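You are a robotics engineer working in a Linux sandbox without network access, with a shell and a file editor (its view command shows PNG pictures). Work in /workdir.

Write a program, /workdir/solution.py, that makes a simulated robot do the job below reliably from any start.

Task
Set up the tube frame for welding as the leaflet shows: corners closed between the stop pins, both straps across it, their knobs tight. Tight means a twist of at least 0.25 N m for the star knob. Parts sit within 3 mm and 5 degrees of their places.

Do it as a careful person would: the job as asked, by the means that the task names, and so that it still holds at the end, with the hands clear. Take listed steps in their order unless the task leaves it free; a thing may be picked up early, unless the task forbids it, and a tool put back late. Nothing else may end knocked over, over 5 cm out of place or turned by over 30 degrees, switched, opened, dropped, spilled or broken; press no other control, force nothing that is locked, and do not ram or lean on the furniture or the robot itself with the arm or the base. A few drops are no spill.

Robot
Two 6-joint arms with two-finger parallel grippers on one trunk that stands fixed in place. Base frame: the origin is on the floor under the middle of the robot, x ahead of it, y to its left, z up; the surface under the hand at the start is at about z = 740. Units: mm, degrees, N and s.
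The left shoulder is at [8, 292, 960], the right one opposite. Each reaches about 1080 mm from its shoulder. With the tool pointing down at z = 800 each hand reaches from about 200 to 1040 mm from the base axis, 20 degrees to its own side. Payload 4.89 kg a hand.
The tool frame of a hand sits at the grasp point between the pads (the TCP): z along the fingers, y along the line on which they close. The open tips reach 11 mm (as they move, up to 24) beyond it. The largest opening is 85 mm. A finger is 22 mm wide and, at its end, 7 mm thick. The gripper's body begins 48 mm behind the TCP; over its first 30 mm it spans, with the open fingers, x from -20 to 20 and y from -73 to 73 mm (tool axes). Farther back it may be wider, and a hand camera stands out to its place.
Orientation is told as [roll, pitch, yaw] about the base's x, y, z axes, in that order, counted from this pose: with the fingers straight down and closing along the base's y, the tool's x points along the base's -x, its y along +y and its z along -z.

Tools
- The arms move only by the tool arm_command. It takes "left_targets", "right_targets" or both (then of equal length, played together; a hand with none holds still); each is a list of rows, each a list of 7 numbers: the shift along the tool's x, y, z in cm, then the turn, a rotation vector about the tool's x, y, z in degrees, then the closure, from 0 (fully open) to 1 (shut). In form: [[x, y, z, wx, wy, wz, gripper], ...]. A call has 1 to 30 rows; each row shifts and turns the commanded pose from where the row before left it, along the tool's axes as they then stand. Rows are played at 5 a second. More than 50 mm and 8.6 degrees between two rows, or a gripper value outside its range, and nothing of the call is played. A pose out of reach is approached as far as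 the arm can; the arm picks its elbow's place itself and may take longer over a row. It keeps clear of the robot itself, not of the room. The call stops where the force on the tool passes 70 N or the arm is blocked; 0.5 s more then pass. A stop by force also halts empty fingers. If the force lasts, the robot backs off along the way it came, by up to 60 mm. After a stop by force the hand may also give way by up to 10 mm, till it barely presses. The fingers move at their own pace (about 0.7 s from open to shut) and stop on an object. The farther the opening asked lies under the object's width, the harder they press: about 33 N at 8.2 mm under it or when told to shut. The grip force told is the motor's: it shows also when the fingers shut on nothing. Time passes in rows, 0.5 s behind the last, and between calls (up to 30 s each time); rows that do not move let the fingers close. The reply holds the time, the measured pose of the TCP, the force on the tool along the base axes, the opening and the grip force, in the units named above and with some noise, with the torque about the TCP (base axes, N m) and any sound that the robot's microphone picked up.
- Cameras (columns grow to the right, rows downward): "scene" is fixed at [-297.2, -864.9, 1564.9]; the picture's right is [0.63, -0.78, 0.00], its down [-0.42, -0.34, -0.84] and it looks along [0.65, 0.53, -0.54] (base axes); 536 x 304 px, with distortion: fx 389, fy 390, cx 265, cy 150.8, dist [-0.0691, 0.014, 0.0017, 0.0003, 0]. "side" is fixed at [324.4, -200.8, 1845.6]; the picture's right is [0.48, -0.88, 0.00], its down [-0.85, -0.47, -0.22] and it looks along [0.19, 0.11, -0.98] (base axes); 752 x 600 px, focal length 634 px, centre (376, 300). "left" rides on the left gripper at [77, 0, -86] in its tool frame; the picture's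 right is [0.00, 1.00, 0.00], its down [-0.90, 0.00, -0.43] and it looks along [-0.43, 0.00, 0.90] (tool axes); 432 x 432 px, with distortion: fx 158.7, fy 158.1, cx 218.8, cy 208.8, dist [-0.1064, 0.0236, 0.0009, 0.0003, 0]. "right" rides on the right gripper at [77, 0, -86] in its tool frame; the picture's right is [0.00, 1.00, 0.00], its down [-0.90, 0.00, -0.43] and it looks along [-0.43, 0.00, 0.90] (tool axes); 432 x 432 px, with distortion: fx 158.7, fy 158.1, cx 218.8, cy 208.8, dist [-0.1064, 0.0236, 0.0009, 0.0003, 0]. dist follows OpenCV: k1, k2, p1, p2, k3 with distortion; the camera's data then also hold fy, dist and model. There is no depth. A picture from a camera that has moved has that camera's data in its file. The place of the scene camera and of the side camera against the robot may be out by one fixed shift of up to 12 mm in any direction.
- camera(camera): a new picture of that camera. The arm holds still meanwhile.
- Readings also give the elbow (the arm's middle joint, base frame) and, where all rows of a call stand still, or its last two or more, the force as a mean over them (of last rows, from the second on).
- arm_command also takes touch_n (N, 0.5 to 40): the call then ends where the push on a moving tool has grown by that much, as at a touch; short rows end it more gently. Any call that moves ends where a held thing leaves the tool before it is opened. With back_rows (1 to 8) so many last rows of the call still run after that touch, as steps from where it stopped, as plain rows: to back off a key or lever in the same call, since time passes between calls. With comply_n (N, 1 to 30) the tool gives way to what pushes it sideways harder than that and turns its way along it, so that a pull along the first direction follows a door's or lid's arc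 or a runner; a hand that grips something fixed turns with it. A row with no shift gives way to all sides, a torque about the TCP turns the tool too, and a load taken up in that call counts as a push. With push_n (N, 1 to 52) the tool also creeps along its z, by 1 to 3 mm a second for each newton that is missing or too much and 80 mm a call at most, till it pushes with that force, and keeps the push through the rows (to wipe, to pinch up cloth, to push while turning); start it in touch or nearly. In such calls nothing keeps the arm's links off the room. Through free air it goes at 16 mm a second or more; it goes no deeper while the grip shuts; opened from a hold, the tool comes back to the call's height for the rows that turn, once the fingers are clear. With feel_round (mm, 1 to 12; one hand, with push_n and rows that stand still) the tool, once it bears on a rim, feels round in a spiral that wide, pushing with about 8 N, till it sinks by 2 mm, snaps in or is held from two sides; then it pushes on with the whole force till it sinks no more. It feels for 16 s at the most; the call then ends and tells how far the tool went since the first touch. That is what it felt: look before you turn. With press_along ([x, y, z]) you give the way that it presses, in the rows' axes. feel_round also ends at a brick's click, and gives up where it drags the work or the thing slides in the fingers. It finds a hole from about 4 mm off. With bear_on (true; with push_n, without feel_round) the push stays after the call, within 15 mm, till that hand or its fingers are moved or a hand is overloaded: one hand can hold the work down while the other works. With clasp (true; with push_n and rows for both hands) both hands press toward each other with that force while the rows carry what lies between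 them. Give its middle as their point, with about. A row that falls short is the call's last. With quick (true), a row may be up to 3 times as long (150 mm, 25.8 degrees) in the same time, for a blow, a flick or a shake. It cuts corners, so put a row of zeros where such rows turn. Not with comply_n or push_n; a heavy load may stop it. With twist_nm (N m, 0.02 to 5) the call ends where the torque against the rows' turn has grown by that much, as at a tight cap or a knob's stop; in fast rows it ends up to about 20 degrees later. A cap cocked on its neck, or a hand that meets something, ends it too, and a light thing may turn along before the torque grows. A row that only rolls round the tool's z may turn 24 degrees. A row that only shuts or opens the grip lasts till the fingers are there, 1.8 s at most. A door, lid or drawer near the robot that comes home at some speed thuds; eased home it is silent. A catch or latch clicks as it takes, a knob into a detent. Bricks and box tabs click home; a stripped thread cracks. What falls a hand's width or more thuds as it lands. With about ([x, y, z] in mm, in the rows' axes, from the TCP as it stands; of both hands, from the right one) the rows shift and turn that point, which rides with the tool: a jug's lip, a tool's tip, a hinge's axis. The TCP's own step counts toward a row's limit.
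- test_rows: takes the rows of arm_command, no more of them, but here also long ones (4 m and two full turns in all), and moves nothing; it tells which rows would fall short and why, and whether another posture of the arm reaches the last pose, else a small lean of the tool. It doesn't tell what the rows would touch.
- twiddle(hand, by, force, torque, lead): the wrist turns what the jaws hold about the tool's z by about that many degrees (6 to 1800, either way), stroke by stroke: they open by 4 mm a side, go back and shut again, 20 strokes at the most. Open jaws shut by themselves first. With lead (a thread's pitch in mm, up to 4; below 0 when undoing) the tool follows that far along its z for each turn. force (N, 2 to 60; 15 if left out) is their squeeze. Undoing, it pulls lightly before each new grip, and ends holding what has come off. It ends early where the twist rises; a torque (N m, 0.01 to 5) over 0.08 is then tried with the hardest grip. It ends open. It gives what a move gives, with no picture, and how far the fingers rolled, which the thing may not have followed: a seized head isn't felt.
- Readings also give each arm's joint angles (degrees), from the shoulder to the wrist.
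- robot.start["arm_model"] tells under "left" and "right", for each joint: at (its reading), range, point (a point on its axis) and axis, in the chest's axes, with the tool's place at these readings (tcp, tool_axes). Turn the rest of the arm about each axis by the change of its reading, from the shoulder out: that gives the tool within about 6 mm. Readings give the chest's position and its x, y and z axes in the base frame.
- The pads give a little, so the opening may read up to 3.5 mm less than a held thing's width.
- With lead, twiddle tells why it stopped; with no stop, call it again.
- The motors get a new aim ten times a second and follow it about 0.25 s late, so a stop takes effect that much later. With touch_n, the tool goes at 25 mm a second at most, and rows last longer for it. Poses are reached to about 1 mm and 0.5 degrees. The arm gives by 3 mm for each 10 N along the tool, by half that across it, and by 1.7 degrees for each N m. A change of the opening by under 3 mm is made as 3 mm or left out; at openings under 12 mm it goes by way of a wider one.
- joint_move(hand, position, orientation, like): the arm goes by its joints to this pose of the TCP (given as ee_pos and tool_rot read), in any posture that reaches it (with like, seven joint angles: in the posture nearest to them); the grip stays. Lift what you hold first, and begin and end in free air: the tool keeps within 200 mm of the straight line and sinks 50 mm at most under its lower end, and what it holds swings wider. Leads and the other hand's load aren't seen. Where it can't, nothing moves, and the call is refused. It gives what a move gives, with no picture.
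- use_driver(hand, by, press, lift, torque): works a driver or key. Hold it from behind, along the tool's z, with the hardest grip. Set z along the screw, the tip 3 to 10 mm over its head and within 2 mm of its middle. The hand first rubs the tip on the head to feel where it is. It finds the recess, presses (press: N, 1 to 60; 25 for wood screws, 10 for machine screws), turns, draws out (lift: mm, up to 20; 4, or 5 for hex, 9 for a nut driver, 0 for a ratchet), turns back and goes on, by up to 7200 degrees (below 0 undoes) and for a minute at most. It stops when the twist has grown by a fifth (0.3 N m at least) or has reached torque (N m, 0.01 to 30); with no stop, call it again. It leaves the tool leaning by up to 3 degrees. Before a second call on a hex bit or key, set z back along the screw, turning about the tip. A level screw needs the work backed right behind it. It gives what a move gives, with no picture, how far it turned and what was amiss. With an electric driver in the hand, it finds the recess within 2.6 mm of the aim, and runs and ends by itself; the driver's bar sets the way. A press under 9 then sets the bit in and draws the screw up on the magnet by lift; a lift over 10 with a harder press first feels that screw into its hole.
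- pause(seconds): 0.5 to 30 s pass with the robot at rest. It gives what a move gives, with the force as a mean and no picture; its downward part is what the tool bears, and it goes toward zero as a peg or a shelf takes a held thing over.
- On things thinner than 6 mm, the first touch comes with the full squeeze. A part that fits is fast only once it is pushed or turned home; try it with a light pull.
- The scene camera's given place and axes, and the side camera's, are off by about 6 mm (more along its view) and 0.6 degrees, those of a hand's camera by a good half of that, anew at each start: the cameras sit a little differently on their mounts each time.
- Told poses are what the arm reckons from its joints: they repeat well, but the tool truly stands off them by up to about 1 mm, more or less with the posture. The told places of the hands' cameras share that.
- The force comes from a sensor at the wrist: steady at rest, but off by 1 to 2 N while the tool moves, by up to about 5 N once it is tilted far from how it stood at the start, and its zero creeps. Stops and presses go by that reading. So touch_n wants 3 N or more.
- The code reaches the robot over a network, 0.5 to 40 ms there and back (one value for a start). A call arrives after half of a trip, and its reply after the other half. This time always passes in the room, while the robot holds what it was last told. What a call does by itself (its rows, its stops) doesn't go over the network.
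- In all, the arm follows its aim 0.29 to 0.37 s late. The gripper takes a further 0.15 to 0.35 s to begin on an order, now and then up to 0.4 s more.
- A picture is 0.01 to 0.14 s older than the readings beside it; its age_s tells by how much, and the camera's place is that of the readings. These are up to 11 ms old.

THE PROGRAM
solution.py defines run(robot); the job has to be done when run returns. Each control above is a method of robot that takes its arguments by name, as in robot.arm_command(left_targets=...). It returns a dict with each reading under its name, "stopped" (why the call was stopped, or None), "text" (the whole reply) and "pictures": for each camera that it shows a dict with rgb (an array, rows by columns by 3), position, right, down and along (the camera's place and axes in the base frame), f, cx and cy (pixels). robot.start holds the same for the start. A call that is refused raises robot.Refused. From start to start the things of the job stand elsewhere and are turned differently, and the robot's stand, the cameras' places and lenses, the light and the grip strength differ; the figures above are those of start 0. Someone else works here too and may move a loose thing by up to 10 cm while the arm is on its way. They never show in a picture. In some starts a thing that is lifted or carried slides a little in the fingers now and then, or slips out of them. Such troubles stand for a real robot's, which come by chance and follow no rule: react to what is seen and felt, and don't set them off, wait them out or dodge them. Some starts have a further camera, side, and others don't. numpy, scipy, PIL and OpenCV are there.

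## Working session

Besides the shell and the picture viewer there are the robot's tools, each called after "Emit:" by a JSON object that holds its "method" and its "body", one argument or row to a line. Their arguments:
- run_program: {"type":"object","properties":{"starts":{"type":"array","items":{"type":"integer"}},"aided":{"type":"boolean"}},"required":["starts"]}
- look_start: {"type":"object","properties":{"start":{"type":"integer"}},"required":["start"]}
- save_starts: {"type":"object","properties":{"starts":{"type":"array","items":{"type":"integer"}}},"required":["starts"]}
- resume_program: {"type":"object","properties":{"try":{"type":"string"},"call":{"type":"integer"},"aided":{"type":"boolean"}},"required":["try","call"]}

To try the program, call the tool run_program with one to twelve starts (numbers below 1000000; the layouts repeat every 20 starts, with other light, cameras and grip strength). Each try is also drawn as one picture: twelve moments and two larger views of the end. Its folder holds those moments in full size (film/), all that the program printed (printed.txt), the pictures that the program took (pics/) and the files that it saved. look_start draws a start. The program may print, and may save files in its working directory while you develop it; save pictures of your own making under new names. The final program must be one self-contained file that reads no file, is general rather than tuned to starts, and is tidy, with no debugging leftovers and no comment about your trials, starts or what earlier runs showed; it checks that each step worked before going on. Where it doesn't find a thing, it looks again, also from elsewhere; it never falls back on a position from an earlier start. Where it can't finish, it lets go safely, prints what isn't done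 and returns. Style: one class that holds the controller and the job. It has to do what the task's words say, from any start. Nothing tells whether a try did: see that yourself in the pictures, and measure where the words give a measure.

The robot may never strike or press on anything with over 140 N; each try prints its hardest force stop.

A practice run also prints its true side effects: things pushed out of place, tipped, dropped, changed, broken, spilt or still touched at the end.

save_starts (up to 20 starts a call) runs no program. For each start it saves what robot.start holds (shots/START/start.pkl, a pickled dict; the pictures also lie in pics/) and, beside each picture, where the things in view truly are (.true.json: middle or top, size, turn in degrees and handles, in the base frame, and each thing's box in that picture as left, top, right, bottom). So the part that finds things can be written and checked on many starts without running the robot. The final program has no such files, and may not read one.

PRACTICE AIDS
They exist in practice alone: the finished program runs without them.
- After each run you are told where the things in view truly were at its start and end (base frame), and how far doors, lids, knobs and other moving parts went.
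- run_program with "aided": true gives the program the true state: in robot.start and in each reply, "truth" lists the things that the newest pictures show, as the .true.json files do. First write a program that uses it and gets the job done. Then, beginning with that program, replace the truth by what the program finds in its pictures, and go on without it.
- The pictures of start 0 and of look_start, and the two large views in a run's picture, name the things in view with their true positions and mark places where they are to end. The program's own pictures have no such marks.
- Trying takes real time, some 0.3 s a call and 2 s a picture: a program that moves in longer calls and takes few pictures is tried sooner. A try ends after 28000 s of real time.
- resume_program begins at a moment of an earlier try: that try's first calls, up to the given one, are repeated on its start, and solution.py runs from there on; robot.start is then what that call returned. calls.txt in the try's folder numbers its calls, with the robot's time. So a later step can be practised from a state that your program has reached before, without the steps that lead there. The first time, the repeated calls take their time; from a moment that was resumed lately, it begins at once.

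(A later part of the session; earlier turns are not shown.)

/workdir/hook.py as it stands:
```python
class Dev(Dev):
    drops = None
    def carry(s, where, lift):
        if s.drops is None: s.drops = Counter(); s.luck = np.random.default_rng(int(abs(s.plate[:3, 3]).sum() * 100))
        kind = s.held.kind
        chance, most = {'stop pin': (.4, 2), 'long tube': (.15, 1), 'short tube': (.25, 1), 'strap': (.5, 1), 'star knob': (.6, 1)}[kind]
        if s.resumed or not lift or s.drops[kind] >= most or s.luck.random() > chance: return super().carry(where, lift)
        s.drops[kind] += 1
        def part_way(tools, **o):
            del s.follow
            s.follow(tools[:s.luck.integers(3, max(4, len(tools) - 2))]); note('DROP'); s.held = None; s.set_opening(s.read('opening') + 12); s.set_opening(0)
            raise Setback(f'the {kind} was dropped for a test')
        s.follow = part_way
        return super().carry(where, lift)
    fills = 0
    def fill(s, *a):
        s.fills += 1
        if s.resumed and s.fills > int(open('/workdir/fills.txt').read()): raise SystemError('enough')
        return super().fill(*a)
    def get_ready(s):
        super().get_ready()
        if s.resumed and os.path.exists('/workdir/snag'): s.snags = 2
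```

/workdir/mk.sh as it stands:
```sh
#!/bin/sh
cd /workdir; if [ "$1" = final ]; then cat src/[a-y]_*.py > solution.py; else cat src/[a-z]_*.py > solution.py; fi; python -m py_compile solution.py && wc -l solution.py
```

```bash
cd /workdir && sed -n 430,690p src/d_job.py
```

```text
        """Bring the held part home to a pose, given in the plate's frame."""
        kind, model = self.held.kind, self.held.shape
        depth, (touch, push) = model.depth, model.forces
        clear_background = pose((0, -35 * (kind == "short tube"), 0))
        for _ in range(3):
            self.carry(self.plate @ goal @ clear_background, depth)
            view = self.look()
            self.check_hold(view, SLID)
            load = new_thing(kind, view.tool @ self.held.pose)
            where = fit(self.things[0], [view], [*self.things, load], ANCHORED, reaches=(3, 2, 2)).pose @ goal
            first = depth + 4 + model.dip / 6
            self.lower(where, [self.height_over(where), first + 2, first], 10, model.dip)
            height = self.lower(where, np.arange(first - 2, depth - 5.1, -1), touch, model.dip)
            if not model.dip and max(depth - 3.5, 1.3) < height < depth + 3:
                down = -self.tool()[2, :3]
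                self.follow([self.tool()] * 8, push_n=min(push, 18), feel_round=4, press_along=down.tolist())
                height = self.height_over(where)
            for force in (push, 1.33 * push):
                if 1 < height < depth:
                    height = self.lower(where, np.arange(height - 1, -2 - force / 3, -2), force, model.dip)
            if height < max(1.8, depth / 5):
                return
            self.follow([moved(self.tool(), (depth + 14 - height) * share * UP) for share in (0.2, 0.6, 1, 1)])
        raise Setback(f"the {kind} does not go home")

    def let_go(self, opening):
        """Ease off, open, and draw back far enough to see the part; gives the part where it was left."""
        tool = self.tool()
        part = new_thing(self.held.kind, tool @ self.held.pose)
        pressing = self.read("contact_force")[2]
        if pressing > 6:
            self.follow([moved(tool, ARM_GIVE * pressing * UP)])
        self.held = None
        self.set_opening(opening)
        self.draw_back(60 + part.shape.radius / 5)
        return part

    def draw_back(self, distance):
        tool = self.tool()
        self.follow([moved(tool, step * self.upward(tool)) for step in (8, 30, distance, distance)])

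    def confirm(self, part, goal):
        """See that a part that was let go of lies in its place."""
        where = self.plate @ goal
        level = next(settled(part.shape, moved(part.pose, (where - part.pose)[2, 3] * UP), self.things), None)
        if level is not None:
            part = fit(new_thing(part.kind, level, resting=True), [self.look()], self.things, RESTING)
        if not convincing(part) or (misfit(part, where) > part.shape.tolerance).any():
            raise Setback(f"the {part.kind} is not seen in its place")
        self.things.append(part)

    def set_down(self, where, opening):
        self.carry(where, 0)
        self.lower(where, (8, 5, 3, 1.5, 0, -1.5), 4)
        wider = [wide for wide in range(opening, opening + 15)
                 if room(self.things, transform(self.tool(), gripper_corners(wide))) > 0]
        self.let_go(max(wider, default=opening))

    def drag(self, part):
        """Slide a part to where it has more room, with the shut fingers on its top; False if there is no way."""
        skin = transform(part.pose, part.shape.skin)
        top = np.r_[skin[skin[:, 2] > skin[:, 2].max() - 2, :2].mean(0), skin[:, 2].max()]
        shift = roomier(skin, self.others(part))
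        presses = [(spin(yaw) @ pose(finger_reach(0) * UP) @ DOWN, 0, 0) for yaw in range(0, 360, 15)]
        stations = [(pose([top + share * shift]), self.table) for share in (0, 0.5, 1)]
        plans = [self.best_grip(hand, presses, stations, self.others(part)) for hand in SIDE]
        if not shift.any() or not any(plans):
            return False
        plan = min(filter(None, plans), key=lambda plan: plan.cost + 3 * (plan.hand != self.hand))
        self.use(plan.hand)
        self.opening[self.hand], self.snags = 0, 0
        tool = plan.poses[0] @ plan.grip
        self.travel(moved(tool, 30 * UP))
        self.forget(part)
        if self.follow([moved(tool, height * UP) for height in (15, 6, *range(4, -7, -2))], touch_n=5):
            shares = np.r_[np.zeros(5), np.linspace(0, 1, 20)]
            self.follow(moved(self.tool(), shares[:, None] * shift), push_n=DRAG_FORCE)
        self.draw_back(40)
        self.look_again(top + shift)
        return True

    def screw_on(self, goal):
        """Turn the knob between the jaws down its stud until it is tight."""
        start = self.tool()
        for _ in range(8):
            self.reading = self.robot.twiddle(hand=self.hand, by=600, force=20, torque=KNOB_TORQUE, lead=THREAD_LEAD)
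            self.opening[self.hand] = float(self.read("opening"))
            stopped = self.reading["stopped"]
            if stopped:
                break
            lowest = (self.plate @ goal @ SHAPES["star knob"].grips_level)[2, 3]
            start[2, 3] = max(start[2, 3] - THREAD_LEAD * self.reading["fingers rolled"] / 360, lowest)
            level = moved(self.tool(), start[:3, 3] - self.tool()[:3, 3], righting(-self.tool()[:3, 2]))
            self.follow([moved(level, 5 * UP)] * 2)
            self.follow([moved(level, 2 * UP), level])
        tool = self.tool()
        self.draw_back(60)
        if "torque asked for" not in (stopped or ""):
            raise Setback(stopped or "the star knob does not get tight")
        where = self.plate @ goal
        self.confirm(new_thing("star knob", pose(where[:3, 3], self.posture(self.hand, tool).yaw * UP)), goal)
        self.tight.add(goal[1, 3])

    # ---- the steps

    def goal_of(self, thing):
        """The place of the leaflet in which a thing lies, or None."""
        for goal in STEPS.get(thing.kind, ()):
            widest = WIDEST_GAP + 0.3 * (self.tries[id(goal)] - 1)
            excess = max(*misfit(thing, self.plate @ goal) / thing.shape.tolerance, thing.gap / widest)
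            if excess <= 1 or (excess <= 1.4 and (self.covers(thing) or self.tight)):
                return goal
        return None

    def covers(self, part):
        """The other parts that lie on this one."""
        over_it = transform(part.pose, part.shape.skin) + np.arange(8, 40, 8)[:, None, None] * UP
        return [thing for thing in self.others(part)
                if thing.kind in STEPS and thing.pose[2, 3] < part.pose[2, 3] + 29
                and clearance([thing], over_it).min() < -3]

    def topmost(self, part):
        """What has to be lifted first to get at a part: the part itself, where nothing lies on it."""
        for _ in STEPS:
            part = (self.covers(part) or [part])[0]
        return part

    def open_steps(self):
        filled = [id(self.goal_of(thing)) for thing in self.things]
        return [(kind, goal) for kind, goals in STEPS.items() for goal in goals
                if id(goal) not in filled or (kind == "star knob" and goal[1, 3] not in self.tight)]

    def fill(self, kind, goal):
        """Put a part in its place or, where no grip allows that, turn it on the table so that one will."""
        parts = [thing for thing in self.things if thing.kind == kind and self.goal_of(thing) is None]
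        aim = goal
        if kind == "star knob":
            aim = moved(goal, THREAD_LENGTH * UP)
            for knob in [thing for thing in self.things if thing.kind == kind]:
                if (misfit(knob, self.plate @ moved(goal, THREAD_LENGTH / 2 * UP)) < (8, 8)).all():
                    return self.retighten(knob, goal)
        strays = [part for part in parts if not part.resting or part.pose[2, 3] > self.plate[2, 3]]
        parts = strays or parts
        plan = self.plan(parts, self.plate @ aim @ SHAPES[kind].same, self.plate[2, 3])
        if not plan:
            return self.turn_over([self.topmost(part) for part in parts])
        if self.snags >= 2 and self.drag(plan.part):
            return None
        self.pick(plan)
        self.insert(inv(self.plate) @ plan.poses[1])
        if kind != "star knob":
            return self.confirm(self.let_go(plan.openings[1]), goal)
        if tilt(-self.tool()[:3, 2]) > 2.5 or abs(self.held.pose[0, 3]) > 1.5:
            self.things.append(knob := self.let_go(plan.openings[1]))
            return self.retighten(knob, goal)
        self.held = None
        return self.screw_on(goal)

    def retighten(self, knob, goal):
        """Take a knob that is on its stud from straight above, and screw it on."""
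        where = moved(knob.pose, ((self.plate @ goal)[:3, 3] - knob.pose[:3, 3]) * (1, 1, 0), righting(knob.pose[:3, 2]))
        tools = where @ knob.shape.same @ knob.shape.grips_level
        self.use(min(SIDE, key=lambda hand: self.posture(hand, tools[0]).stretch + 200 * (hand != self.hand)))
        tool = tools[np.abs(self.posture(self.hand, tools).twist).argmin()]
        self.opening[self.hand] = 55
        self.travel(moved(tool, 40 * UP))
        if any(self.follow([moved(tool, (height + 3) * UP), moved(tool, height * UP)], touch_n=8) for height in (6, 0)):
            raise Setback("the fingers met something on their way to the star knob")
        self.forget(knob)
        self.screw_on(goal)

    def turn_over(self, parts):
        """Set one of these parts down in the open, as nearly upright as one grip allows; else drag it, or look again."""
        loose = [part for part in parts if part.kind != "star knob" or self.goal_of(part) is None]
        for part in loose if self.snags < 2 else ():
            slant = tilt((part.pose @ part.shape.same)[:, :3, 2]).min()
            near = (part.pose[:3, 3] + self.plate[:3, 3]) / 2
            for lean in [lean for lean in part.shape.leans if lean <= slant + 8]:
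                plan = self.plan([part], self.lay_bys(part.shape, lean, self.others(part), near), self.table)
                if plan:
                    self.pick(plan)
                    self.set_down(plan.poses[1], plan.openings[1])
                    self.look_again(plan.poses[1][:3, 3])
                    return
        self.snags = 0
        if not any(self.drag(part) for part in loose):
            for part in parts:
                self.look_again(part.pose[:3, 3])
            self.complete_stock([])

    def free_hand(self):
        """Set down whatever the hand holds, and open it."""
        if self.held:
            grips = [(inv(self.held.pose), int(self.read("opening")), 0)]
            for lean in self.held.shape.leans:
                goals = self.lay_bys(self.held.shape, lean, self.things, self.tool()[:3, 3])
                plan = self.best_grip(self.hand, grips, [(goals, self.table)], self.things)
                if plan:
                    return self.set_down(plan.poses[0], plan.openings[0])
            self.lower(self.tool() @ self.held.pose, np.arange(0, -120, -3), 4)
            self.let_go(self.read("opening") + 10)
        else:
            if self.opening[self.hand] == 0:
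                self.set_opening(self.read("opening") + 10)
            self.draw_back(40)

    def recover(self):
        """After a setback, free the hand and see where everything is now."""
        places = [self.tool()[:3, 3]]
        for _ in range(3):
            try:
                self.free_hand()
                places.append(self.tool()[:3, 3])
                views = self.look_round(places[0]) if norm((places[-1] - places[0])[:2]) > 80 else []
                doubtful = self.take_stock(views + self.look_round(places[-1]), self.area(places[-1]))
                return self.complete_stock(doubtful)
            except (Setback, self.robot.Refused) as trouble:
                print(f"While recovering: {trouble}.")

    def work(self):
        """Do the first open step until none is left; look over the plate after each kind of part."""
        while steps := self.open_steps():
            kind, goal = steps[0]
            self.tries[id(goal)] += 1
            if self.tries[id(goal)] > MOST_TRIES:
                raise Setback(f"a {kind} could not be placed")
            try:
                self.fill(kind, goal)
                if kind != "long tube" and kind not in dict(self.open_steps()):
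                    self.look_again(self.plate[:3, 3])
            except (Setback, self.robot.Refused) as trouble:
                print(f"Placing a {kind}: {trouble}.")
                self.recover()

    def run(self):
        try:
            self.get_ready()
            self.work()
        except (Setback, self.robot.Refused) as trouble:
            print(f"Giving up: {trouble}.")
        with suppress(Setback, self.robot.Refused):
            if self.held:
                self.free_hand()
            self.park()
        for kind, goal in self.open_steps():
            print(f"Not done: the {kind} at ({goal[0, 3]:.0f}, {goal[1, 3]:.0f}) on the plate.")
        if not self.open_steps():
            print("The frame is set up and both knobs are tight.")


def run(robot):
    FrameSetter(robot).run()
```

```bash
cd /workdir && cat src/a_geometry.py
```

```text
"""Set up the tube frame for welding, in the order of the leaflet.

Six stop pins go into the plate, then the long and the short tubes between
them, the two straps onto the studs, and last the star knobs, screwed tight.

Both hand cameras are calibrated on the plate's grid of holes. Each part is
found by fitting its outline to the pictures: where it lies, again in the
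fingers, and once more in its place. Lengths are in mm, angles in degrees, and
a pose is a 4x4 matrix.
"""
from collections import Counter
from contextlib import suppress
from functools import cache
from itertools import product
from types import SimpleNamespace

import cv2
import numpy as np
from numpy.linalg import inv, norm
from scipy import ndimage
from scipy.optimize import least_squares
from scipy.spatial import Delaunay
from scipy.spatial.transform import Rotation

SIDE = {"left": 1, "right": -1}
UP = np.array([0.0, 0.0, 1.0])
DOWN = np.diag([-1.0, 1.0, -1.0, 1.0])  # the tool with its fingers straight down
FULL_OPENING = 85.0
WRIST_BACK = 242.0                      # from the TCP to the wrist's middle
WRIST_LINK = 100.0                      # from there to the end of the forearm
ARM_LENGTH = 818.0                      # from the shoulder to there, nearly stretched
ARM_GIVE = 0.3                          # mm for each N along the tool
PLATE_HEIGHT = 32.0                     # the plate's face over the table
BLOCK_HEIGHT = 22.0
STUD_HEIGHT = 46.0
HOLE_PITCH = 50.0
TABLE = np.array([(-235, -590), (440, 590)])  # its corners, from the plate's middle
AREA_STEP = 7.0                         # between the places at which things are looked for
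THREAD_LEAD = 1.5
THREAD_LENGTH = 9.0                     # how far a knob goes down as it is screwed on
KNOB_TORQUE = 0.45                      # N m; 0.25 counts as tight
DRAG_FORCE = 15.0                       # N, on a part that is slid with the fingertips
WIDEST_GAP = 1.8                        # at a corner that counts as closed
MOST_TRIES = 9

# How far a pose may be off, along and about three axes.
FREE = (5, 5, 5, 10, 10, 10)
ASKEW = (2, 2, 0.3, 1, 1, 5)            # known from several sides, but not lying level
RESTING = (5, 5, 0.05, 0.05, 0.05, 10)
FRAMED = (0.1, 5, 0.05, 0.05, 0.05, 10)  # a tube whose neighbours hide both its ends, by its own axes
ANCHORED = (1, 1, 0.5, 0.02, 0.02, 0.1)  # the plate, as one posture of an arm sees it
FIRM = (0.5, 0.5, 0.03, 0.03, 0.03, 0.5)  # this and the next two: in the fingers, by the tool's axes
SHIFTED = (10, 0.5, 0.03, 0.03, 0.03, 2)
SLID = (2.5, 0.5, 4, 0.3, 7, 1)

# Where the hand stands for its pictures: (shift from the plate's middle, turn).
CALIBRATION_STANCES = [((20, 0, 140), (0, 0, 0)), ((0, 30, 110), (0, 0, 75)), ((0, -30, 110), (0, 0, -75)),
                       ((-20, 0, 110), (0, 20, 0)), ((10, 0, 110), (22, -10, 0)), ((10, 0, 110), (-22, -10, 0))]
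SURVEY_STANCES = [((70, 90, 190), (0, -30, 0)), ((170, 400, 170), (0, -15, 0)), ((120, 270, 160), (0, 0, 0)),
                  ((20, 430, 170), (0, 0, 0)), ((-100, 380, 170), (0, 0, 0)), ((-50, 240, 160), (0, 0, 0))]


# ---------------------------------------------------------------- geometry

def pose(position=(0, 0, 0), turn=(0, 0, 0)):
    """A pose, or a stack of them, from positions and rotation vectors."""
    position, turn = np.broadcast_arrays(np.array(position, float), np.array(turn, float))
    matrix = np.tile(np.eye(4), position.shape[:-1] + (1, 1))
    matrix[..., :3, :3] = Rotation.from_rotvec(turn.copy(), degrees=True).as_matrix()
    matrix[..., :3, 3] = position
    return matrix


def spin(angle):
    return pose(turn=np.multiply.outer(angle, UP))


def turn_of(matrix):
    return Rotation.from_matrix(matrix[..., :3, :3]).as_rotvec(degrees=True)


def moved(matrix, shift=(0, 0, 0), turn=(0, 0, 0)):
    """The pose, shifted and turned about its own origin along the base axes."""
    result = pose(turn=turn) @ matrix @ pose(np.zeros(np.shape(shift)))
    result[..., :3, 3] = matrix[..., :3, 3] + shift
    return result


def transform(matrix, points):
    return points @ np.swapaxes(matrix[..., :3, :3], -1, -2) + matrix[..., None, :3, 3]


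def unit(vectors):
    return vectors / (norm(vectors, axis=-1, keepdims=True) + 1e-12)


def dot(a, b):
    return np.einsum("...i,...i->...", a, b)


def ramp(value, zero, one):
    return np.clip((value - zero) / (one - zero), 0, 1)


def tilt(axis):
    """The angle between a unit vector and the vertical."""
    return np.degrees(np.arccos(np.clip(axis[..., 2], -1, 1)))


def righting(axis):
    """The shortest rotation vector that turns a unit vector straight up."""
    return unit(np.cross(axis + [1e-9, 0, 0], UP)) * tilt(axis)[..., None]


def grid(*axes):
    return np.stack(np.meshgrid(*axes, indexing="ij"), -1).reshape(-1, len(axes)).astype(float)


def box_points(low, high, step):
    """Points on the faces of a box."""
    points = grid(*[np.linspace(a, b, int(np.ceil(abs(b - a) / step)) + 1) for a, b in zip(low, high)])
    return points[(np.isclose(points, low) | np.isclose(points, high)).any(1)]


def finger_reach(opening):
    """How far the fingertips stand beyond the TCP."""
    return np.sqrt(57.15 ** 2 - (opening / 2 - 4.9) ** 2) - 32.7


def gripper_boxes(opening):
    """Opposite corners, in the tool frame, of boxes round the fingers, the gripper's body and the camera."""
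    half, tip = opening / 2, finger_reach(opening)
    finger = np.array([[(-11, half, tip - 38), (11, half + 7.5, tip)],
                       [(-8, half + 7.5, tip - 38), (8, half + 13.5, tip - 5.5)],
                       [(-14, half, tip - 58), (14, half + 30, tip - 38)],
                       [(-19, half, -85), (19, 68, tip - 58)]])
    return np.r_[finger, finger * (1, -1, 1), [[(-20, -40, -95), (20, 40, -48)],
                                               [(-58, -40, -190), (40, 40, -90)],
                                               [(62, -22, -124), (108, 22, -78)]]]


@cache
def gripper_corners(opening):
    return np.concatenate([box_points(*box, 200) for box in gripper_boxes(opening)])


@cache
def gripper_points(opening):
    steps = (6, 7, 8, 12) * 2 + (14, 25, 16)
    return np.concatenate([box_points(*box, step) for box, step in zip(gripper_boxes(opening), steps)])


# ------------------------------------------------------------------ shapes

def to_box(points, half, middle=(0, 0, 0)):
    return (np.abs(points - middle) - half).max(-1)


def to_cylinder(points, radius, bottom, top):
    x, y, z = np.moveaxis(points, -1, 0)
    return np.maximum(np.hypot(x, y) - radius, np.maximum(bottom - z, z - top))


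def ring(radius, z, count=24):
    angle = np.arange(count) * 2 * np.pi / count
    radius = radius(angle) if callable(radius) else radius
    return np.c_[radius * np.cos(angle), radius * np.sin(angle), np.full(count, z)]


def rectangle(half_x, half_y, z):
    return np.array([(-half_x, -half_y, z), (half_x, -half_y, z), (half_x, half_y, z), (-half_x, half_y, z)])


def star(angle):
    return 18.2 + 2.5 * np.cos(6 * angle)


def edges_of(rings):
    """(point, tangent, one face's normal, the other's) along the edges of a stack of rings."""
    rings = np.array(rings, float)
    after = np.roll(rings, -1, 1)
    sides = unit(np.cross(after[:-1] - rings[1:], after[1:] - rings[:-1]))
    cap = np.tile(UP, (1, rings.shape[1], 1))
    faces = np.concatenate([-cap, sides, cap])
    lines = []
    for k, i in np.ndindex(rings.shape[:2]):
        lines.append((rings[k, i], after[k, i], faces[k, i], faces[k + 1, i]))
        if k + 1 < len(rings):
            lines.append((rings[k, i], rings[k + 1, i], sides[k, i - 1], sides[k, i]))
    edges = []
    for a, b, one, other in lines:
        count = max(1, int(np.sqrt(norm(b - a)) - 0.5))
        edges += [(a + (b - a) * (j + 0.5) / count, unit(b - a), one, other) for j in range(count)]
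    return edges


def rim_of(middle, radius, normal=UP):
    """Edge entries for the mouth of a hole in a face with this normal."""
    return [(middle + point, unit(np.cross(UP, point)), normal, normal) for point in ring(radius, 0, 12)]


def rims_of_bore(radius, half_length):
    return rim_of(half_length * UP, radius) + rim_of(-half_length * UP, radius, -UP)


def skin_of(corners, distance):
    """Points all over a shape, for telling whether it touches something."""
    points = box_points(corners.min(0), corners.max(0), 7)
    return np.r_[corners, points[distance(points) < 0.1]]


def shape(colour, distance, painted, plain=(), **more):
    """A model: edges where it has its colour, other edges, and a signed distance."""
    edges = np.array([*painted, *plain])
    model = dict(colour=colour, distance=distance, points=edges[:, 0], tangents=edges[:, 1],
                 normals=edges[:, 2:], painted=np.arange(len(edges)) < len(painted),
                 radius=norm(edges[:, 0], axis=1).max(), foot=-edges[:, 0, 2].min(),
                 skin=skin_of(edges[:, 0], distance), creases=True, round=False, dip=0, swell=0.01,
                 same=spin([0]), rests=spin([0]), lean_axis=(0, 1, 0), tolerance=(2.2, 3.5), least_match=0.53)
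    return SimpleNamespace(**{**model, **more})


def tube_shape(length):
    outer, inner = length / 2, length / 2 - 25
    corners = np.array([(-outer, -12.5, 0), (outer, -12.5, 0), (inner, 12.5, 0), (-inner, 12.5, 0)])

    def distance(points):
        mitre = (np.abs(points[..., 0]) + points[..., 1] - inner - 12.5) / np.sqrt(2)
        return np.maximum(to_box(points, (outer, 12.5, 12.5)), mitre)

    return shape("blue", distance, edges_of([corners - 12.5 * UP, corners + 12.5 * UP]),
                 creases=False, same=pose(turn=[(0, 0, 0), (0, 180, 0)]), rests=QUARTER_ROLLS,
                 leans=(0, 30, 38, 90), lean_axis=(1, 0, 0), tolerance=(2.2, 1.6),
                 grips=bar_grips(25, 25, (9, 4, 0, -4.5)), depth=25, dip=15, swell=0.6, forces=(8, 12))


def to_plate(points):
    folded = np.concatenate([np.abs(points[..., :2]), points[..., 2:]], -1)
    return np.minimum.reduce([to_box(points, (125, 175, 6), (0, 0, -6)),
                              to_box(folded, (145, 13, 3), (0, 125, 3 - PLATE_HEIGHT)),
                              to_cylinder(folded - (0, 50, 0), 4.5, 0, STUD_HEIGHT)])


def to_pin(points):
    return np.minimum(to_cylinder(points, 12.5 - 2.5 * ramp(points[..., 2], 17, 20.5), -4.5, 20.5),
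                      to_cylinder(points, 7.8, -20.5, 0))


def to_knob(points):
    lobes = star(np.arctan2(points[..., 1], points[..., 0])) * (1 - 0.11 * ramp(points[..., 2], 9.5, 11.5))
    return np.minimum(to_cylinder(points, lobes, -1.5, 11.5), to_cylinder(points, 10, -11.5, 0))


def leaflet_shape():
    """A sheet that leans back on its stand."""
    lean = pose(turn=(0, -63, 0))[:3, :3]
    edges = np.array(edges_of([rectangle(148.5, 210, -0.5), rectangle(148.5, 210, 0)])) @ lean.T
    return shape("bright", lambda points: np.maximum(to_box(points, (97, 210, 133), (29, 0, 0)), points @ lean[:, 2]),
                 edges, creases=False)


def grips_of(width, height, depths, offsets=(0,), middle=0, lean=180, roll=0):
    """Grips across a part's y, each as (the tool's pose on the part, width, cost).

    The fingertips go by `depths` beyond the middle of the sides that they hold. Off the
    part's middle, the camera had better be over the longer end: from there it sees both ends.
    """
    grips = []
    for depth, offset, angle, side in product(depths, offsets, range(-lean, lean, 5), (0, 180)):
        tool = pose((offset, 0, middle), (roll, 0, 0)) @ pose(turn=(0, angle, 0)) @ spin(side) @ DOWN
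        grips.append((tool @ pose((depth - finger_reach(width)) * UP), width,
                      40 / (height / 2 + depth) + abs(offset) / 12 + 3 * (offset * tool[0, 0] > 0)))
    return grips


def bar_grips(width, height, depths):
    """Grips for a bar that lies flat or on its side."""
    offsets = (0, 15, -15, 29, -29, 45, -45)
    return (grips_of(width, height, [depth for depth in depths if height / 2 + depth >= 6], offsets, lean=30)
            + grips_of(height, width, depths, offsets, lean=15, roll=90)
            + grips_of(height, width, depths, offsets, lean=15, roll=-90))


def knob_grips():
    """Grips on two lobes a side or, at a pinch, on the tips of two opposite ones."""
    return (grips_of(37, 13, (11, 7, 3, 0.5), middle=5)
            + [(spin(30) @ tool, width, cost + 15) for tool, width, cost in grips_of(41, 13, (11, 7), middle=5)])


QUARTER_ROLLS = pose(turn=[(angle, 0, 0) for angle in (0, 90, 180, 270)])
# The plate's frame: its origin in the middle of the face, y through both studs.
HOLES = np.array([(x, y, 0.0) for x in range(-100, 101, 50) for y in range(-150, 151, 50)
                  if (x, abs(y)) != (0, 50)])

# same: turns that leave a part as it was; rests: the ways in which it can lie;
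# leans: how far from upright it may be set down on the way to a better grip;
# tolerance: the mm and degrees off its place within which it is left as it lies;
# least_match: the share of its edges that has to show while it is in the fingers;
# depth: how far it goes down from the first touch into its place;
# swell: by how much its bevels may make it look thicker or thinner;
# dip: how far its inner side hangs down as it enters, so that its mitres find those of its neighbours;
# forces: the touch that stops it on that way, and the push that then seats it (N).
SHAPES = {
    "plate": shape(None, to_plate, [], [edge for hole in HOLES for edge in rim_of(hole, 8)], radius=220.0),
    "leaflet": leaflet_shape(),
    "tin": shape("green", lambda points: to_cylinder(points, 33, -75, 75), edges_of([ring(33, -75), ring(33, 75)])),
    "block": shape("wood", lambda points: to_box(points, (82, 54, 11)),
                   edges_of([rectangle(82, 54, -11), rectangle(82, 54, 11)])),
    "stop pin": shape("yellow", to_pin, edges_of([ring(12.5, -4), ring(12.5, 17), ring(9.9, 20.5)]),
                      edges_of([ring(7.8, -20.5), ring(7.8, -3)]), round=True,
                      same=spin(np.arange(0, 360, 15)), rests=QUARTER_ROLLS, leans=(0, 90, 180),
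                      grips=grips_of(25, 25, (9.5, 5, 2, -2), middle=8), depth=16, forces=(4, 22), least_match=0.33),
    "long tube": tube_shape(273),
    "short tube": tube_shape(173),
    "strap": shape("red", lambda points: to_box(points, (84, 13, 5)),
                   edges_of([rectangle(84, 13, -5), rectangle(84, 13, 5)]), rims_of_bore(5.4, 5),
                   same=pose(turn=[(0, 0, 0), (0, 0, 180), (0, 180, 0), (180, 0, 0)]),
                   rests=QUARTER_ROLLS, leans=(0, 30, 45, 55, 90), lean_axis=(1, 0, 0),
                   grips=bar_grips(26, 10, (3.4, 1, -3)), depth=21, swell=0.3, forces=(10, 30)),
    "star knob": shape("dark", to_knob,
                       edges_of([ring(star, -1.5, 48), ring(star, 9.5, 48), ring(star, 11.5, 48) * (0.89, 0.89, 1)]),
                       edges_of([ring(10, -11.5), ring(10, -1)]) + rims_of_bore(5.3, 11.5),
                       same=spin(np.arange(0, 360, 60)), rests=QUARTER_ROLLS, leans=(0, 25, 45, 90, 100, 180),
                       grips=knob_grips(), grips_level=pose(17 * UP) @ DOWN, depth=2, forces=(4, 8), least_match=0.42),
}

# The leaflet's steps: each kind of part with its places in the plate's frame.
STEPS = {
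    "stop pin": [pose((x, y, 4.5)) for x, y in
                 [(100, 100), (0, 150), (-100, 100), (100, -100), (0, -150), (-100, -100)]],
    "long tube": [pose((74.3, 0, 12.5), 90 * UP), pose((-74.3, 0, 12.5), -90 * UP)],
    "short tube": [pose((0, -124, 12.5)), pose((0, 124, 12.5), 180 * UP)],
    "strap": [pose((0, 50, 30)), pose((0, -50, 30))],
    "star knob": [pose((0, 50, 46.5)), pose((0, -50, 46.5))],
}


def clearance(things, points):
    """How far each point is from the nearest of these things, told up to 40 mm."""
    least = np.full(points.shape[:-1], 40.0)
    for thing in things:
        offset = points - thing.pose[:3, 3]
        near = dot(offset, offset) < (thing.shape.radius + 40) ** 2
        least[near] = np.minimum(least[near], thing.shape.distance(offset[near] @ thing.pose[:3, :3]))
    return least


def room(things, points):
    """How far these points keep from the table and the things on it, of which the plate is the first."""
    return min(clearance(things, points).min(), points[:, 2].min() - things[0].pose[2, 3] + PLATE_HEIGHT)


def roomier(skin, things):
    """The level shift, along a free way and on the same support, that leaves the most room round these points."""
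    outline = np.c_[skin[::3, :2], np.full(len(skin[::3]), skin[:, 2].max())]
    foot = np.r_[skin[:, :2].mean(0), skin[:, 2].min()] + ring(10, 0, 6)
    options = [(np.inf, np.zeros(3))]
    for direction in ring(1, 0):
        for shift in np.arange(8, 61, 4)[:, None] * direction:
            if clearance(things, skin + shift + 2 * UP).min() < -1 or room(things, foot + shift) > room(things, foot) + 1:
                break
            options.append((np.exp(-clearance(things, outline + shift) / 10).mean() + norm(shift) / 4000, shift))
    return min(options, key=lambda option: option[0])[1]


def new_thing(kind, where, resting=False):
    return SimpleNamespace(kind=kind, shape=SHAPES[kind], pose=where, resting=resting,
                           edge_match=0.0, colour_match=0.0, edges_seen=0, gap=0.0)


def misfit(thing, goal):
    """How far a part is from a pose, in mm and in degrees; turns that make no difference are left out."""
    change = inv(goal) @ thing.pose
    turns_freely = len(thing.shape.same) > 4
    angle = tilt(change[:3, 2]) if turns_freely else norm(turn_of(change @ thing.shape.same), axis=1).min()
    return np.array([norm(change[:3, 3]), angle])


def between_pads(held, grip):
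    """A part's pose in the tool's frame once the pads have centred and squared it."""
    across = held[:3, :3] @ grip[:3, 1]
    held = moved(held, turn=np.degrees(np.cross(across, (0, 1, 0))))
    return moved(held, (0, -(held @ grip)[1, 3], 0))
```

```bash
cd /workdir && mv hook.py hook_drop.py && ./mk.sh && cat summ.py show.sh
```

```text
1579 solution.py
import sys,re,glob,pickle,numpy as np
for pat in sys.argv[1:]:
  for d in sorted(glob.glob(f'/workdir/runs/{pat}')):
    L=open(d+'/dev.txt').read().split('\n'); out=[]; feel=0
    for l in L:
        if l.startswith('FILL'): w=l.split(); out.append({'stop':'P','long':'L','short':'S','strap':'B','star':'K'}[w[1]]+w[-3])
        elif 'feel_round' in l: out[-1]+='f'
        elif l.startswith('SETBACK'): out.append('\n  !'+l[8:70]+'\n ')
        elif l.startswith('PLAN') and l.endswith('None'): out[-1]+='-'
        elif 'passed its limit' in l or 'blocked' in l: out.append('\n  !!'+l[:150]+'\n ')
        elif 'sound' in l and "None" not in l: out.append('(snd '+l[l.index('sound'):][:60]+')')
        elif l.startswith('HOLD'):
            e=[np.array(x.split(),float) for x in re.findall(r'err \[([^\]]*)\]',l)]; t=[float(x) for x in re.findall(r'tilt ([\d.]+)',l)]
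            if e and (max(np.linalg.norm(x) for x in e)>2.2 or np.ptp([min(x,180-x) for x in t])>2.5): out.append('\n  '+re.sub(' +',' ',l)+'\n ')
        elif 'Traceback' in l or 'Error' in l: out.append('\n'+l)
    print(d.split('/')[-1],' '.join(out))
#!/bin/sh
# show.sh run from-pattern count
grep -v "   pic " runs/$1/dev.txt | sed -e "s/stopped in row \([0-9]*\) ([a-z]* hand): /@\1 /; s/the force on the tool changed.*/touch/; s/'touch_n': /t/; s/, / /g; s/  */ /g" | awk '/^STOCK$/{s=1} /^STOCK lack/{s=0} !(s&&/^ fit/)' | grep -m1 -A$3 -E "$2" | cut -c1-190
```

Emit:
{"method": "run_program", "body": {
  "starts": [8,10,11,14,16,17,19],
  "aided": true
}}

```text
start 8: the program ran to its end; ended at 932 s after 333 calls; force stops 0; side effects: none; picture: runs/020_start8/film.png
truly, at the start (base frame, mm): stop pin middle [575.0, -232.0, 766.0], turned -90.0 degrees; stop pin middle [575.0, -290.0, 766.0], turned -90.0 degrees; stop pin middle [575.0, -348.0, 766.0], turned -90.0 degrees; stop pin middle [635.0, -232.0, 766.0], turned -90.0 degrees; stop pin middle [635.0, -290.0, 766.0], turned -90.0 degrees; stop pin middle [635.0, -348.0, 766.0], turned -90.0 degrees; long mitered tube middle [672.0, 214.0, 752.0], turned 4.0 degrees; short mitered tube middle [644.0, 350.0, 752.0], turned 171.0 degrees; long mitered tube middle [738.0, 278.0, 752.0], turned 3.0 degrees; short mitered tube middle [702.0, 467.0, 752.0], turned 13.0 degrees; clamp strap middle [728.0, -269.0, 745.0], turned -87.0 degrees; clamp strap middle [778.0, -326.0, 745.0], turned -88.0 degrees; star knob middle [877.0, -246.0, 751.0], turned -99.0 degrees; star knob middle [845.0, -352.0, 751.0], turned -64.0 degrees
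truly, at the end (base frame, mm): stop pin middle [715.0, 160.0, 776.0], turned -48.0 degrees; stop pin middle [615.0, 110.0, 776.0], turned -63.0 degrees; stop pin middle [615.0, -90.0, 776.0], turned -69.0 degrees; stop pin middle [815.0, 110.0, 776.0], turned -59.0 degrees; stop pin middle [815.0, -90.0, 776.0], turned -71.0 degrees; stop pin middle [715.0, -140.0, 776.0], turned -61.0 degrees; long mitered tube middle [640.0, 10.0, 784.0], turned -90.0 degrees; short mitered tube middle [714.0, -114.0, 784.0], turned 0.0 degrees; long mitered tube middle [789.0, 11.0, 784.0], turned 90.0 degrees; short mitered tube middle [715.0, 134.0, 784.0], turned -180.0 degrees; clamp strap middle [715.0, 60.0, 802.0], turned 180.0 degrees; clamp strap middle [715.0, -40.0, 802.0], turned 180.0 degrees; star knob middle [715.0, 60.0, 818.0], turned -91.0 degrees; star knob middle [715.0, -40.0, 818.0], turned -34.0 degrees
Placing a short tube: the short tube slipped out of the fingers.
The frame is set up and both knobs are tight.

start 10: the program ran to its end; ended at 922 s after 327 calls; force stops 0; side effects: none; picture: runs/020_start10/film.png
truly, at the start (base frame, mm): stop pin middle [575.0, -282.0, 766.0], turned -90.0 degrees; stop pin middle [575.0, -340.0, 766.0], turned -90.0 degrees; stop pin middle [575.0, -398.0, 766.0], turned -90.0 degrees; stop pin middle [635.0, -282.0, 766.0], turned -90.0 degrees; stop pin middle [635.0, -340.0, 766.0], turned -90.0 degrees; stop pin middle [635.0, -398.0, 766.0], turned -90.0 degrees; long mitered tube middle [680.0, 168.0, 752.0], turned 9.0 degrees; short mitered tube middle [675.0, 311.0, 752.0], turned 166.0 degrees; long mitered tube middle [661.0, 237.0, 752.0], turned -1.0 degrees;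 short mitered tube middle [791.0, 451.0, 752.0], turned -65.0 degrees; clamp strap middle [706.0, -315.0, 745.0], turned -87.0 degrees; clamp strap middle [766.0, -309.0, 745.0], turned -100.0 degrees; star knob middle [842.0, -268.0, 751.0], turned -90.0 degrees; star knob middle [837.0, -412.0, 751.0], turned -91.0 degrees
truly, at the end (base frame, mm): stop pin middle [715.0, 110.0, 776.0], turned -63.0 degrees; stop pin middle [815.0, -140.0, 776.0], turned -82.0 degrees; stop pin middle [615.0, -140.0, 776.0], turned -64.0 degrees; stop pin middle [815.0, 60.0, 776.0], turned -70.0 degrees; stop pin middle [615.0, 60.0, 776.0], turned -50.0 degrees; stop pin middle [715.0, -190.0, 776.0], turned -76.0 degrees; long mitered tube middle [640.0, -40.0, 784.0], turned -90.0 degrees; short mitered tube middle [715.0, -164.0, 784.0], turned 0.0 degrees; long mitered tube middle [790.0, -40.0, 784.0], turned 90.0 degrees; short mitered tube middle [715.0, 84.0, 784.0], turned -180.0 degrees; clamp strap middle [715.0, -90.0, 802.0], turned 180.0 degrees; clamp strap middle [715.0, 10.0, 802.0], turned 180.0 degrees; star knob middle [715.0, 10.0, 818.0], turned -94.0 degrees; star knob middle [715.0, -90.0, 818.0], turned -156.0 degrees
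Placing a strap: the strap slipped out of the fingers.
The frame is set up and both knobs are tight.

start 11: the program ran to its end; ended at 959 s after 324 calls; force stops 0; side effects: none; picture: runs/020_start11/film.png
truly, at the start (base frame, mm): stop pin middle [575.0, -382.0, 766.0], turned -90.0 degrees; stop pin middle [575.0, -440.0, 766.0], turned -90.0 degrees; stop pin middle [575.0, -498.0, 766.0], turned -90.0 degrees; stop pin middle [635.0, -382.0, 766.0], turned -90.0 degrees; stop pin middle [635.0, -440.0, 766.0], turned -90.0 degrees; stop pin middle [635.0, -498.0, 766.0], turned -90.0 degrees; long mitered tube middle [658.0, 72.0, 752.0], turned -3.0 degrees; short mitered tube middle [646.0, 211.0, 752.0], turned -170.0 degrees; long mitered tube middle [737.0, 141.0, 752.0], turned 0.0 degrees; short mitered tube middle [609.0, 314.0, 752.0], turned 18.0 degrees; clamp strap middle [721.0, -428.0, 745.0], turned -98.0 degrees; clamp strap middle [784.0, -441.0, 745.0], turned -96.0 degrees; star knob middle [848.0, -371.0, 751.0], turned -102.0 degrees; star knob middle [853.0, -461.0, 751.0], turned 162.0 degrees
truly, at the end (base frame, mm): stop pin middle [715.0, 10.0, 776.0], turned -67.0 degrees; stop pin middle [815.0, -240.0, 776.0], turned -77.0 degrees; stop pin middle [615.0, -240.0, 776.0], turned -62.0 degrees; stop pin middle [815.0, -40.0, 776.0], turned -53.0 degrees; stop pin middle [615.0, -40.0, 776.0], turned -58.0 degrees; stop pin middle [715.0, -290.0, 776.0], turned -67.0 degrees; long mitered tube middle [790.0, -140.0, 784.0], turned 90.0 degrees; short mitered tube middle [715.0, -264.0, 784.0], turned 0.0 degrees; long mitered tube middle [640.0, -140.0, 784.0], turned -90.0 degrees;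 short mitered tube middle [716.0, -15.0, 784.0], turned -180.0 degrees; clamp strap middle [715.0, -90.0, 802.0], turned 180.0 degrees; clamp strap middle [715.0, -190.0, 802.0], turned 180.0 degrees; star knob middle [715.0, -90.0, 818.0], turned -155.0 degrees; star knob middle [715.0, -190.0, 818.0], turned 139.0 degrees
Placing a short tube: the fingers did not close on the short tube.
The frame is set up and both knobs are tight.

start 14: the program ran to its end; ended at 989 s after 350 calls; force stops 0; side effects: none; picture: runs/020_start14/film.png
truly, at the start (base frame, mm): stop pin middle [575.0, -182.0, 766.0], turned -90.0 degrees; stop pin middle [575.0, -240.0, 766.0], turned -90.0 degrees; stop pin middle [575.0, -298.0, 766.0], turned -90.0 degrees; stop pin middle [635.0, -182.0, 766.0], turned -90.0 degrees; stop pin middle [635.0, -240.0, 766.0], turned -90.0 degrees; stop pin middle [635.0, -298.0, 766.0], turned -90.0 degrees; long mitered tube middle [682.0, 263.0, 752.0], turned 5.0 degrees; short mitered tube middle [711.0, 413.0, 752.0], turned 179.0 degrees; long mitered tube middle [726.0, 367.0, 752.0], turned 1.0 degrees; short mitered tube middle [619.0, 544.0, 752.0], turned 51.0 degrees; clamp strap middle [701.0, -232.0, 745.0], turned -99.0 degrees; clamp strap middle [764.0, -225.0, 745.0], turned -92.0 degrees; star knob middle [844.0, -153.0, 751.0], turned -74.0 degrees; star knob middle [886.0, -255.0, 751.0], turned 8.0 degrees
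truly, at the end (base frame, mm): stop pin middle [715.0, 210.0, 776.0], turned -58.0 degrees; stop pin middle [615.0, 160.0, 776.0], turned -66.0 degrees; stop pin middle [715.0, -90.0, 776.0], turned -74.0 degrees; stop pin middle [815.0, 160.0, 776.0], turned -59.0 degrees; stop pin middle [815.0, -40.0, 776.0], turned -76.0 degrees; stop pin middle [615.0, -40.0, 776.0], turned -75.0 degrees; long mitered tube middle [640.0, 60.0, 784.0], turned -90.0 degrees; short mitered tube middle [715.0, -64.0, 784.0], turned 0.0 degrees; long mitered tube middle [790.0, 60.0, 784.0], turned 90.0 degrees; short mitered tube middle [715.0, 184.0, 784.0], turned -180.0 degrees; clamp strap middle [715.0, 110.0, 802.0], turned 0.0 degrees; clamp strap middle [715.0, 10.0, 802.0], turned 180.0 degrees; star knob middle [715.0, 110.0, 818.0], turned -93.0 degrees; star knob middle [715.0, 10.0, 818.0], turned 29.0 degrees
Placing a short tube: the short tube slipped out of the fingers.
Placing a short tube: the short tube slipped out of the fingers.
The frame is set up and both knobs are tight.

start 16: the program ran to its end; ended at 998 s after 351 calls; force stops 0; side effects: none; picture: runs/020_start16/film.png
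truly, at the start (base frame, mm): stop pin middle [575.0, -182.0, 766.0], turned -90.0 degrees; stop pin middle [575.0, -240.0, 766.0], turned -90.0 degrees; stop pin middle [575.0, -298.0, 766.0], turned -90.0 degrees; stop pin middle [635.0, -182.0, 766.0], turned -90.0 degrees; stop pin middle [635.0, -240.0, 766.0], turned -90.0 degrees; stop pin middle [635.0, -298.0, 766.0], turned -90.0 degrees; long mitered tube middle [700.0, 277.0, 752.0], turned -11.0 degrees; short mitered tube middle [602.0, 406.0, 752.0], turned 178.0 degrees; long mitered tube middle [677.0, 351.0, 752.0], turned 3.0 degrees; short mitered tube middle [617.0, 529.0, 752.0], turned 127.0 degrees; clamp strap middle [716.0, -258.0, 745.0], turned -94.0 degrees; clamp strap middle [774.0, -237.0, 745.0], turned -89.0 degrees; star knob middle [837.0, -147.0, 751.0], turned 99.0 degrees; star knob middle [859.0, -278.0, 751.0], turned -84.0 degrees
truly, at the end (base frame, mm): stop pin middle [715.0, 210.0, 776.0], turned -50.0 degrees; stop pin middle [615.0, 160.0, 776.0], turned -63.0 degrees; stop pin middle [715.0, -90.0, 776.0], turned -83.0 degrees; stop pin middle [815.0, 160.0, 776.0], turned -53.0 degrees; stop pin middle [815.0, -40.0, 776.0], turned -68.0 degrees; stop pin middle [615.0, -40.0, 776.0], turned -75.0 degrees; long mitered tube middle [790.0, 60.0, 784.0], turned 90.0 degrees; short mitered tube middle [715.0, -65.0, 784.0], turned 0.0 degrees; long mitered tube middle [641.0, 59.0, 784.0], turned -90.0 degrees; short mitered tube middle [715.0, 184.0, 784.0], turned 180.0 degrees; clamp strap middle [715.0, 10.0, 802.0], turned 179.0 degrees; clamp strap middle [715.0, 110.0, 802.0], turned -180.0 degrees; star knob middle [715.0, 110.0, 818.0], turned 26.0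 degrees; star knob middle [715.0, 10.0, 818.0], turned -82.0 degrees
Placing a long tube: the long tube slipped out of the fingers.
Placing a strap: the strap slipped out of the fingers.
The frame is set up and both knobs are tight.

start 17: the program ran to its end; ended at 1137 s after 424 calls; force stops 0; side effects: none; picture: runs/020_start17/film.png
truly, at the start (base frame, mm): stop pin middle [575.0, -282.0, 766.0], turned -90.0 degrees; stop pin middle [575.0, -340.0, 766.0], turned -90.0 degrees; stop pin middle [575.0, -398.0, 766.0], turned -90.0 degrees; stop pin middle [635.0, -282.0, 766.0], turned -90.0 degrees; stop pin middle [635.0, -340.0, 766.0], turned -90.0 degrees; stop pin middle [635.0, -398.0, 766.0], turned -90.0 degrees; long mitered tube middle [742.0, 187.0, 752.0], turned 2.0 degrees; short mitered tube middle [626.0, 302.0, 752.0], turned 175.0 degrees; long mitered tube middle [660.0, 247.0, 752.0], turned -2.0 degrees; short mitered tube middle [572.0, 428.0, 752.0], turned -56.0 degrees; clamp strap middle [698.0, -276.0, 745.0], turned -95.0 degrees; clamp strap middle [782.0, -345.0, 745.0], turned -86.0 degrees; star knob middle [839.0, -257.0, 751.0], turned -96.0 degrees; star knob middle [861.0, -396.0, 751.0], turned -111.0 degrees
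truly, at the end (base frame, mm): stop pin middle [715.0, 110.0, 776.0], turned -55.0 degrees; stop pin middle [615.0, 60.0, 776.0], turned -58.0 degrees; stop pin middle [715.0, -190.0, 776.0], turned -83.0 degrees; stop pin middle [815.0, 60.0, 776.0], turned -67.0 degrees; stop pin middle [615.0, -140.0, 776.0], turned -169.0 degrees; stop pin middle [815.0, -140.0, 776.0], turned -76.0 degrees; long mitered tube middle [790.0, -41.0, 784.0], turned 90.0 degrees; short mitered tube middle [715.0, -164.0, 784.0], turned 0.0 degrees; long mitered tube middle [640.0, -41.0, 784.0], turned -90.0 degrees; short mitered tube middle [715.0, 83.0, 784.0], turned -180.0 degrees; clamp strap middle [715.0, 10.0, 802.0], turned 180.0 degrees; clamp strap middle [715.0, -90.0, 802.0], turned 180.0 degrees; star knob middle [715.0, 10.0, 818.0], turned 79.0 degrees; star knob middle [715.0, -90.0, 818.0], turned -154.0 degrees
Placing a stop pin: the stop pin slipped out of the fingers.
Placing a long tube: the long tube slipped out of the fingers.
Placing a short tube: the short tube slipped out of the fingers.
The frame is set up and both knobs are tight.

start 19: the program ran to its end; ended at 952 s after 336 calls; force stops 0; side effects: none; picture: runs/020_start19/film.png
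truly, at the start (base frame, mm): stop pin middle [575.0, -332.0, 766.0], turned -90.0 degrees; stop pin middle [575.0, -390.0, 766.0], turned -90.0 degrees; stop pin middle [575.0, -448.0, 766.0], turned -90.0 degrees; stop pin middle [635.0, -332.0, 766.0], turned -90.0 degrees; stop pin middle [635.0, -390.0, 766.0], turned -90.0 degrees; stop pin middle [635.0, -448.0, 766.0], turned -90.0 degrees; long mitered tube middle [662.0, 112.0, 752.0], turned 4.0 degrees; short mitered tube middle [650.0, 260.0, 752.0], turned -180.0 degrees; long mitered tube middle [714.0, 195.0, 752.0], turned -8.0 degrees; short mitered tube middle [671.0, 384.0, 752.0], turned 137.0 degrees; clamp strap middle [699.0, -403.0, 745.0], turned -90.0 degrees; clamp strap middle [752.0, -371.0, 745.0], turned -95.0 degrees; star knob middle [848.0, -328.0, 751.0], turned -94.0 degrees; star knob middle [955.0, -385.0, 751.0], turned -79.0 degrees
truly, at the end (base frame, mm): stop pin middle [715.0, 60.0, 776.0], turned -76.0 degrees; stop pin middle [815.0, -190.0, 776.0], turned -75.0 degrees; stop pin middle [615.0, -190.0, 776.0], turned -133.0 degrees; stop pin middle [815.0, 10.0, 776.0], turned -72.0 degrees; stop pin middle [615.0, 10.0, 776.0], turned -40.0 degrees; stop pin middle [715.0, -240.0, 776.0], turned -72.0 degrees; long mitered tube middle [640.0, -90.0, 784.0], turned -90.0 degrees; short mitered tube middle [715.0, -214.0, 784.0], turned 0.0 degrees; long mitered tube middle [790.0, -90.0, 784.0], turned 90.0 degrees; short mitered tube middle [715.0, 34.0, 784.0], turned 180.0 degrees; clamp strap middle [715.0, -140.0, 802.0], turned 180.0 degrees; clamp strap middle [715.0, -40.0, 802.0], turned 180.0 degrees; star knob middle [715.0, -40.0, 818.0], turned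 -98.0 degrees; star knob middle [715.0, -140.0, 818.0], turned -93.0 degrees
Placing a stop pin: the stop pin slipped out of the fingers.
The frame is set up and both knobs are tight.
```

```bash
cd /workdir && python summ.py '020_*' | cut -c1-260
```

```text
020_start10 P52f P67f P82f P97f P112 P128f L149 L164 S180 S198 B221 
  !the strap slipped out of the fingers
  B238f B253f K274 K297
020_start11 P52f P67f P82 P98f P113f P128f L149 L164 S179 
  !the fingers did not close on the short tube
  S195 S212 B235f B250f K271 K294
020_start14 P52 P69 P85 P101f P116f P131f L154 L169 S184 
  !the short tube slipped out of the fingers
  S200 S216 
  !the short tube slipped out of the fingers
  S232 B253f B268f K293 
  HOLD star knob guess err [ 0.4 0.35 -5.07] yaw -60.0 tilt 0 tilt 0.2 => chosen err [ 0.46 0.82 -0.47] tilt 2.3
  K319
020_start16 P52f P68 
  HOLD stop pin guess err [-0.02 -0.75 3.72] yaw -50.0 tilt 0 tilt 0.1 => chosen err [ 0.57 -0.95 0.53] tilt 1.4
 f P83 P99f P114f P129 
  HOLD stop pin guess err [-1.44 -0.62 1.41] yaw -75.0 tilt 1 tilt 0.4 => chosen err [-1.65 -0.62 1.41] tilt 0.4
 f L152 
  !the long tube slipped out of the fingers
  L168 L185 S201 S217 B238 
  !the strap slipped out of the fingers
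  B255f B272f K294 K320
020_start17 P52f P67f P82 
  !the stop pin slipped out of the fingers
  P98f P113f P128 P144--- P198--- P208f L232 
  !the long tube slipped out of the fingers
  L248 L263 S278 
  !the short tube slipped out of the fingers
  S294 S310 B333f B350 
  HOLD strap guess err [-0.47 -0.95 2.15] yaw -180.0 tilt 0 tilt 0.4 => chosen err [ 0.01 -0.79 -0.25] tilt 0.6
 f K371 K394
020_start19 P52 P68f P83 P99f P114f P129 
  !the stop pin slipped out of the fingers
  P145f L168 L183 S198 S215 B238 
  HOLD strap guess err [-0.91 0.14 3.35] yaw 180.0 tilt 0 tilt 0.3 => chosen err [-1.75 0.1 3.35] tilt 0.3
 f B256f K277 K300 
  HOLD star knob guess err [ 0.77 0.47 -3.52] yaw -60.0 tilt 0 tilt 0.2 => chosen err [ 1.2 0.28 -0.43] tilt 2.6
 f
020_start8 P52 P69f P84 P100 P117f P132 L154 L172 S187 S204 
  !the short tube slipped out of the fingers
  S220 
  HOLD short tube guess err [ 0.28 -0.48 3.68] yaw -180.0 tilt 5 tilt 0.4 => chosen err [ 0.3 -0.53 0.96] tilt 4.6
  B241f B257 
  HOLD strap guess err [-0.52 0.71 2.73] yaw -180.0 tilt 0 tilt 0.1 => chosen err [-1.49 0.5 2.17] tilt 1.3
 f K280 K303
```

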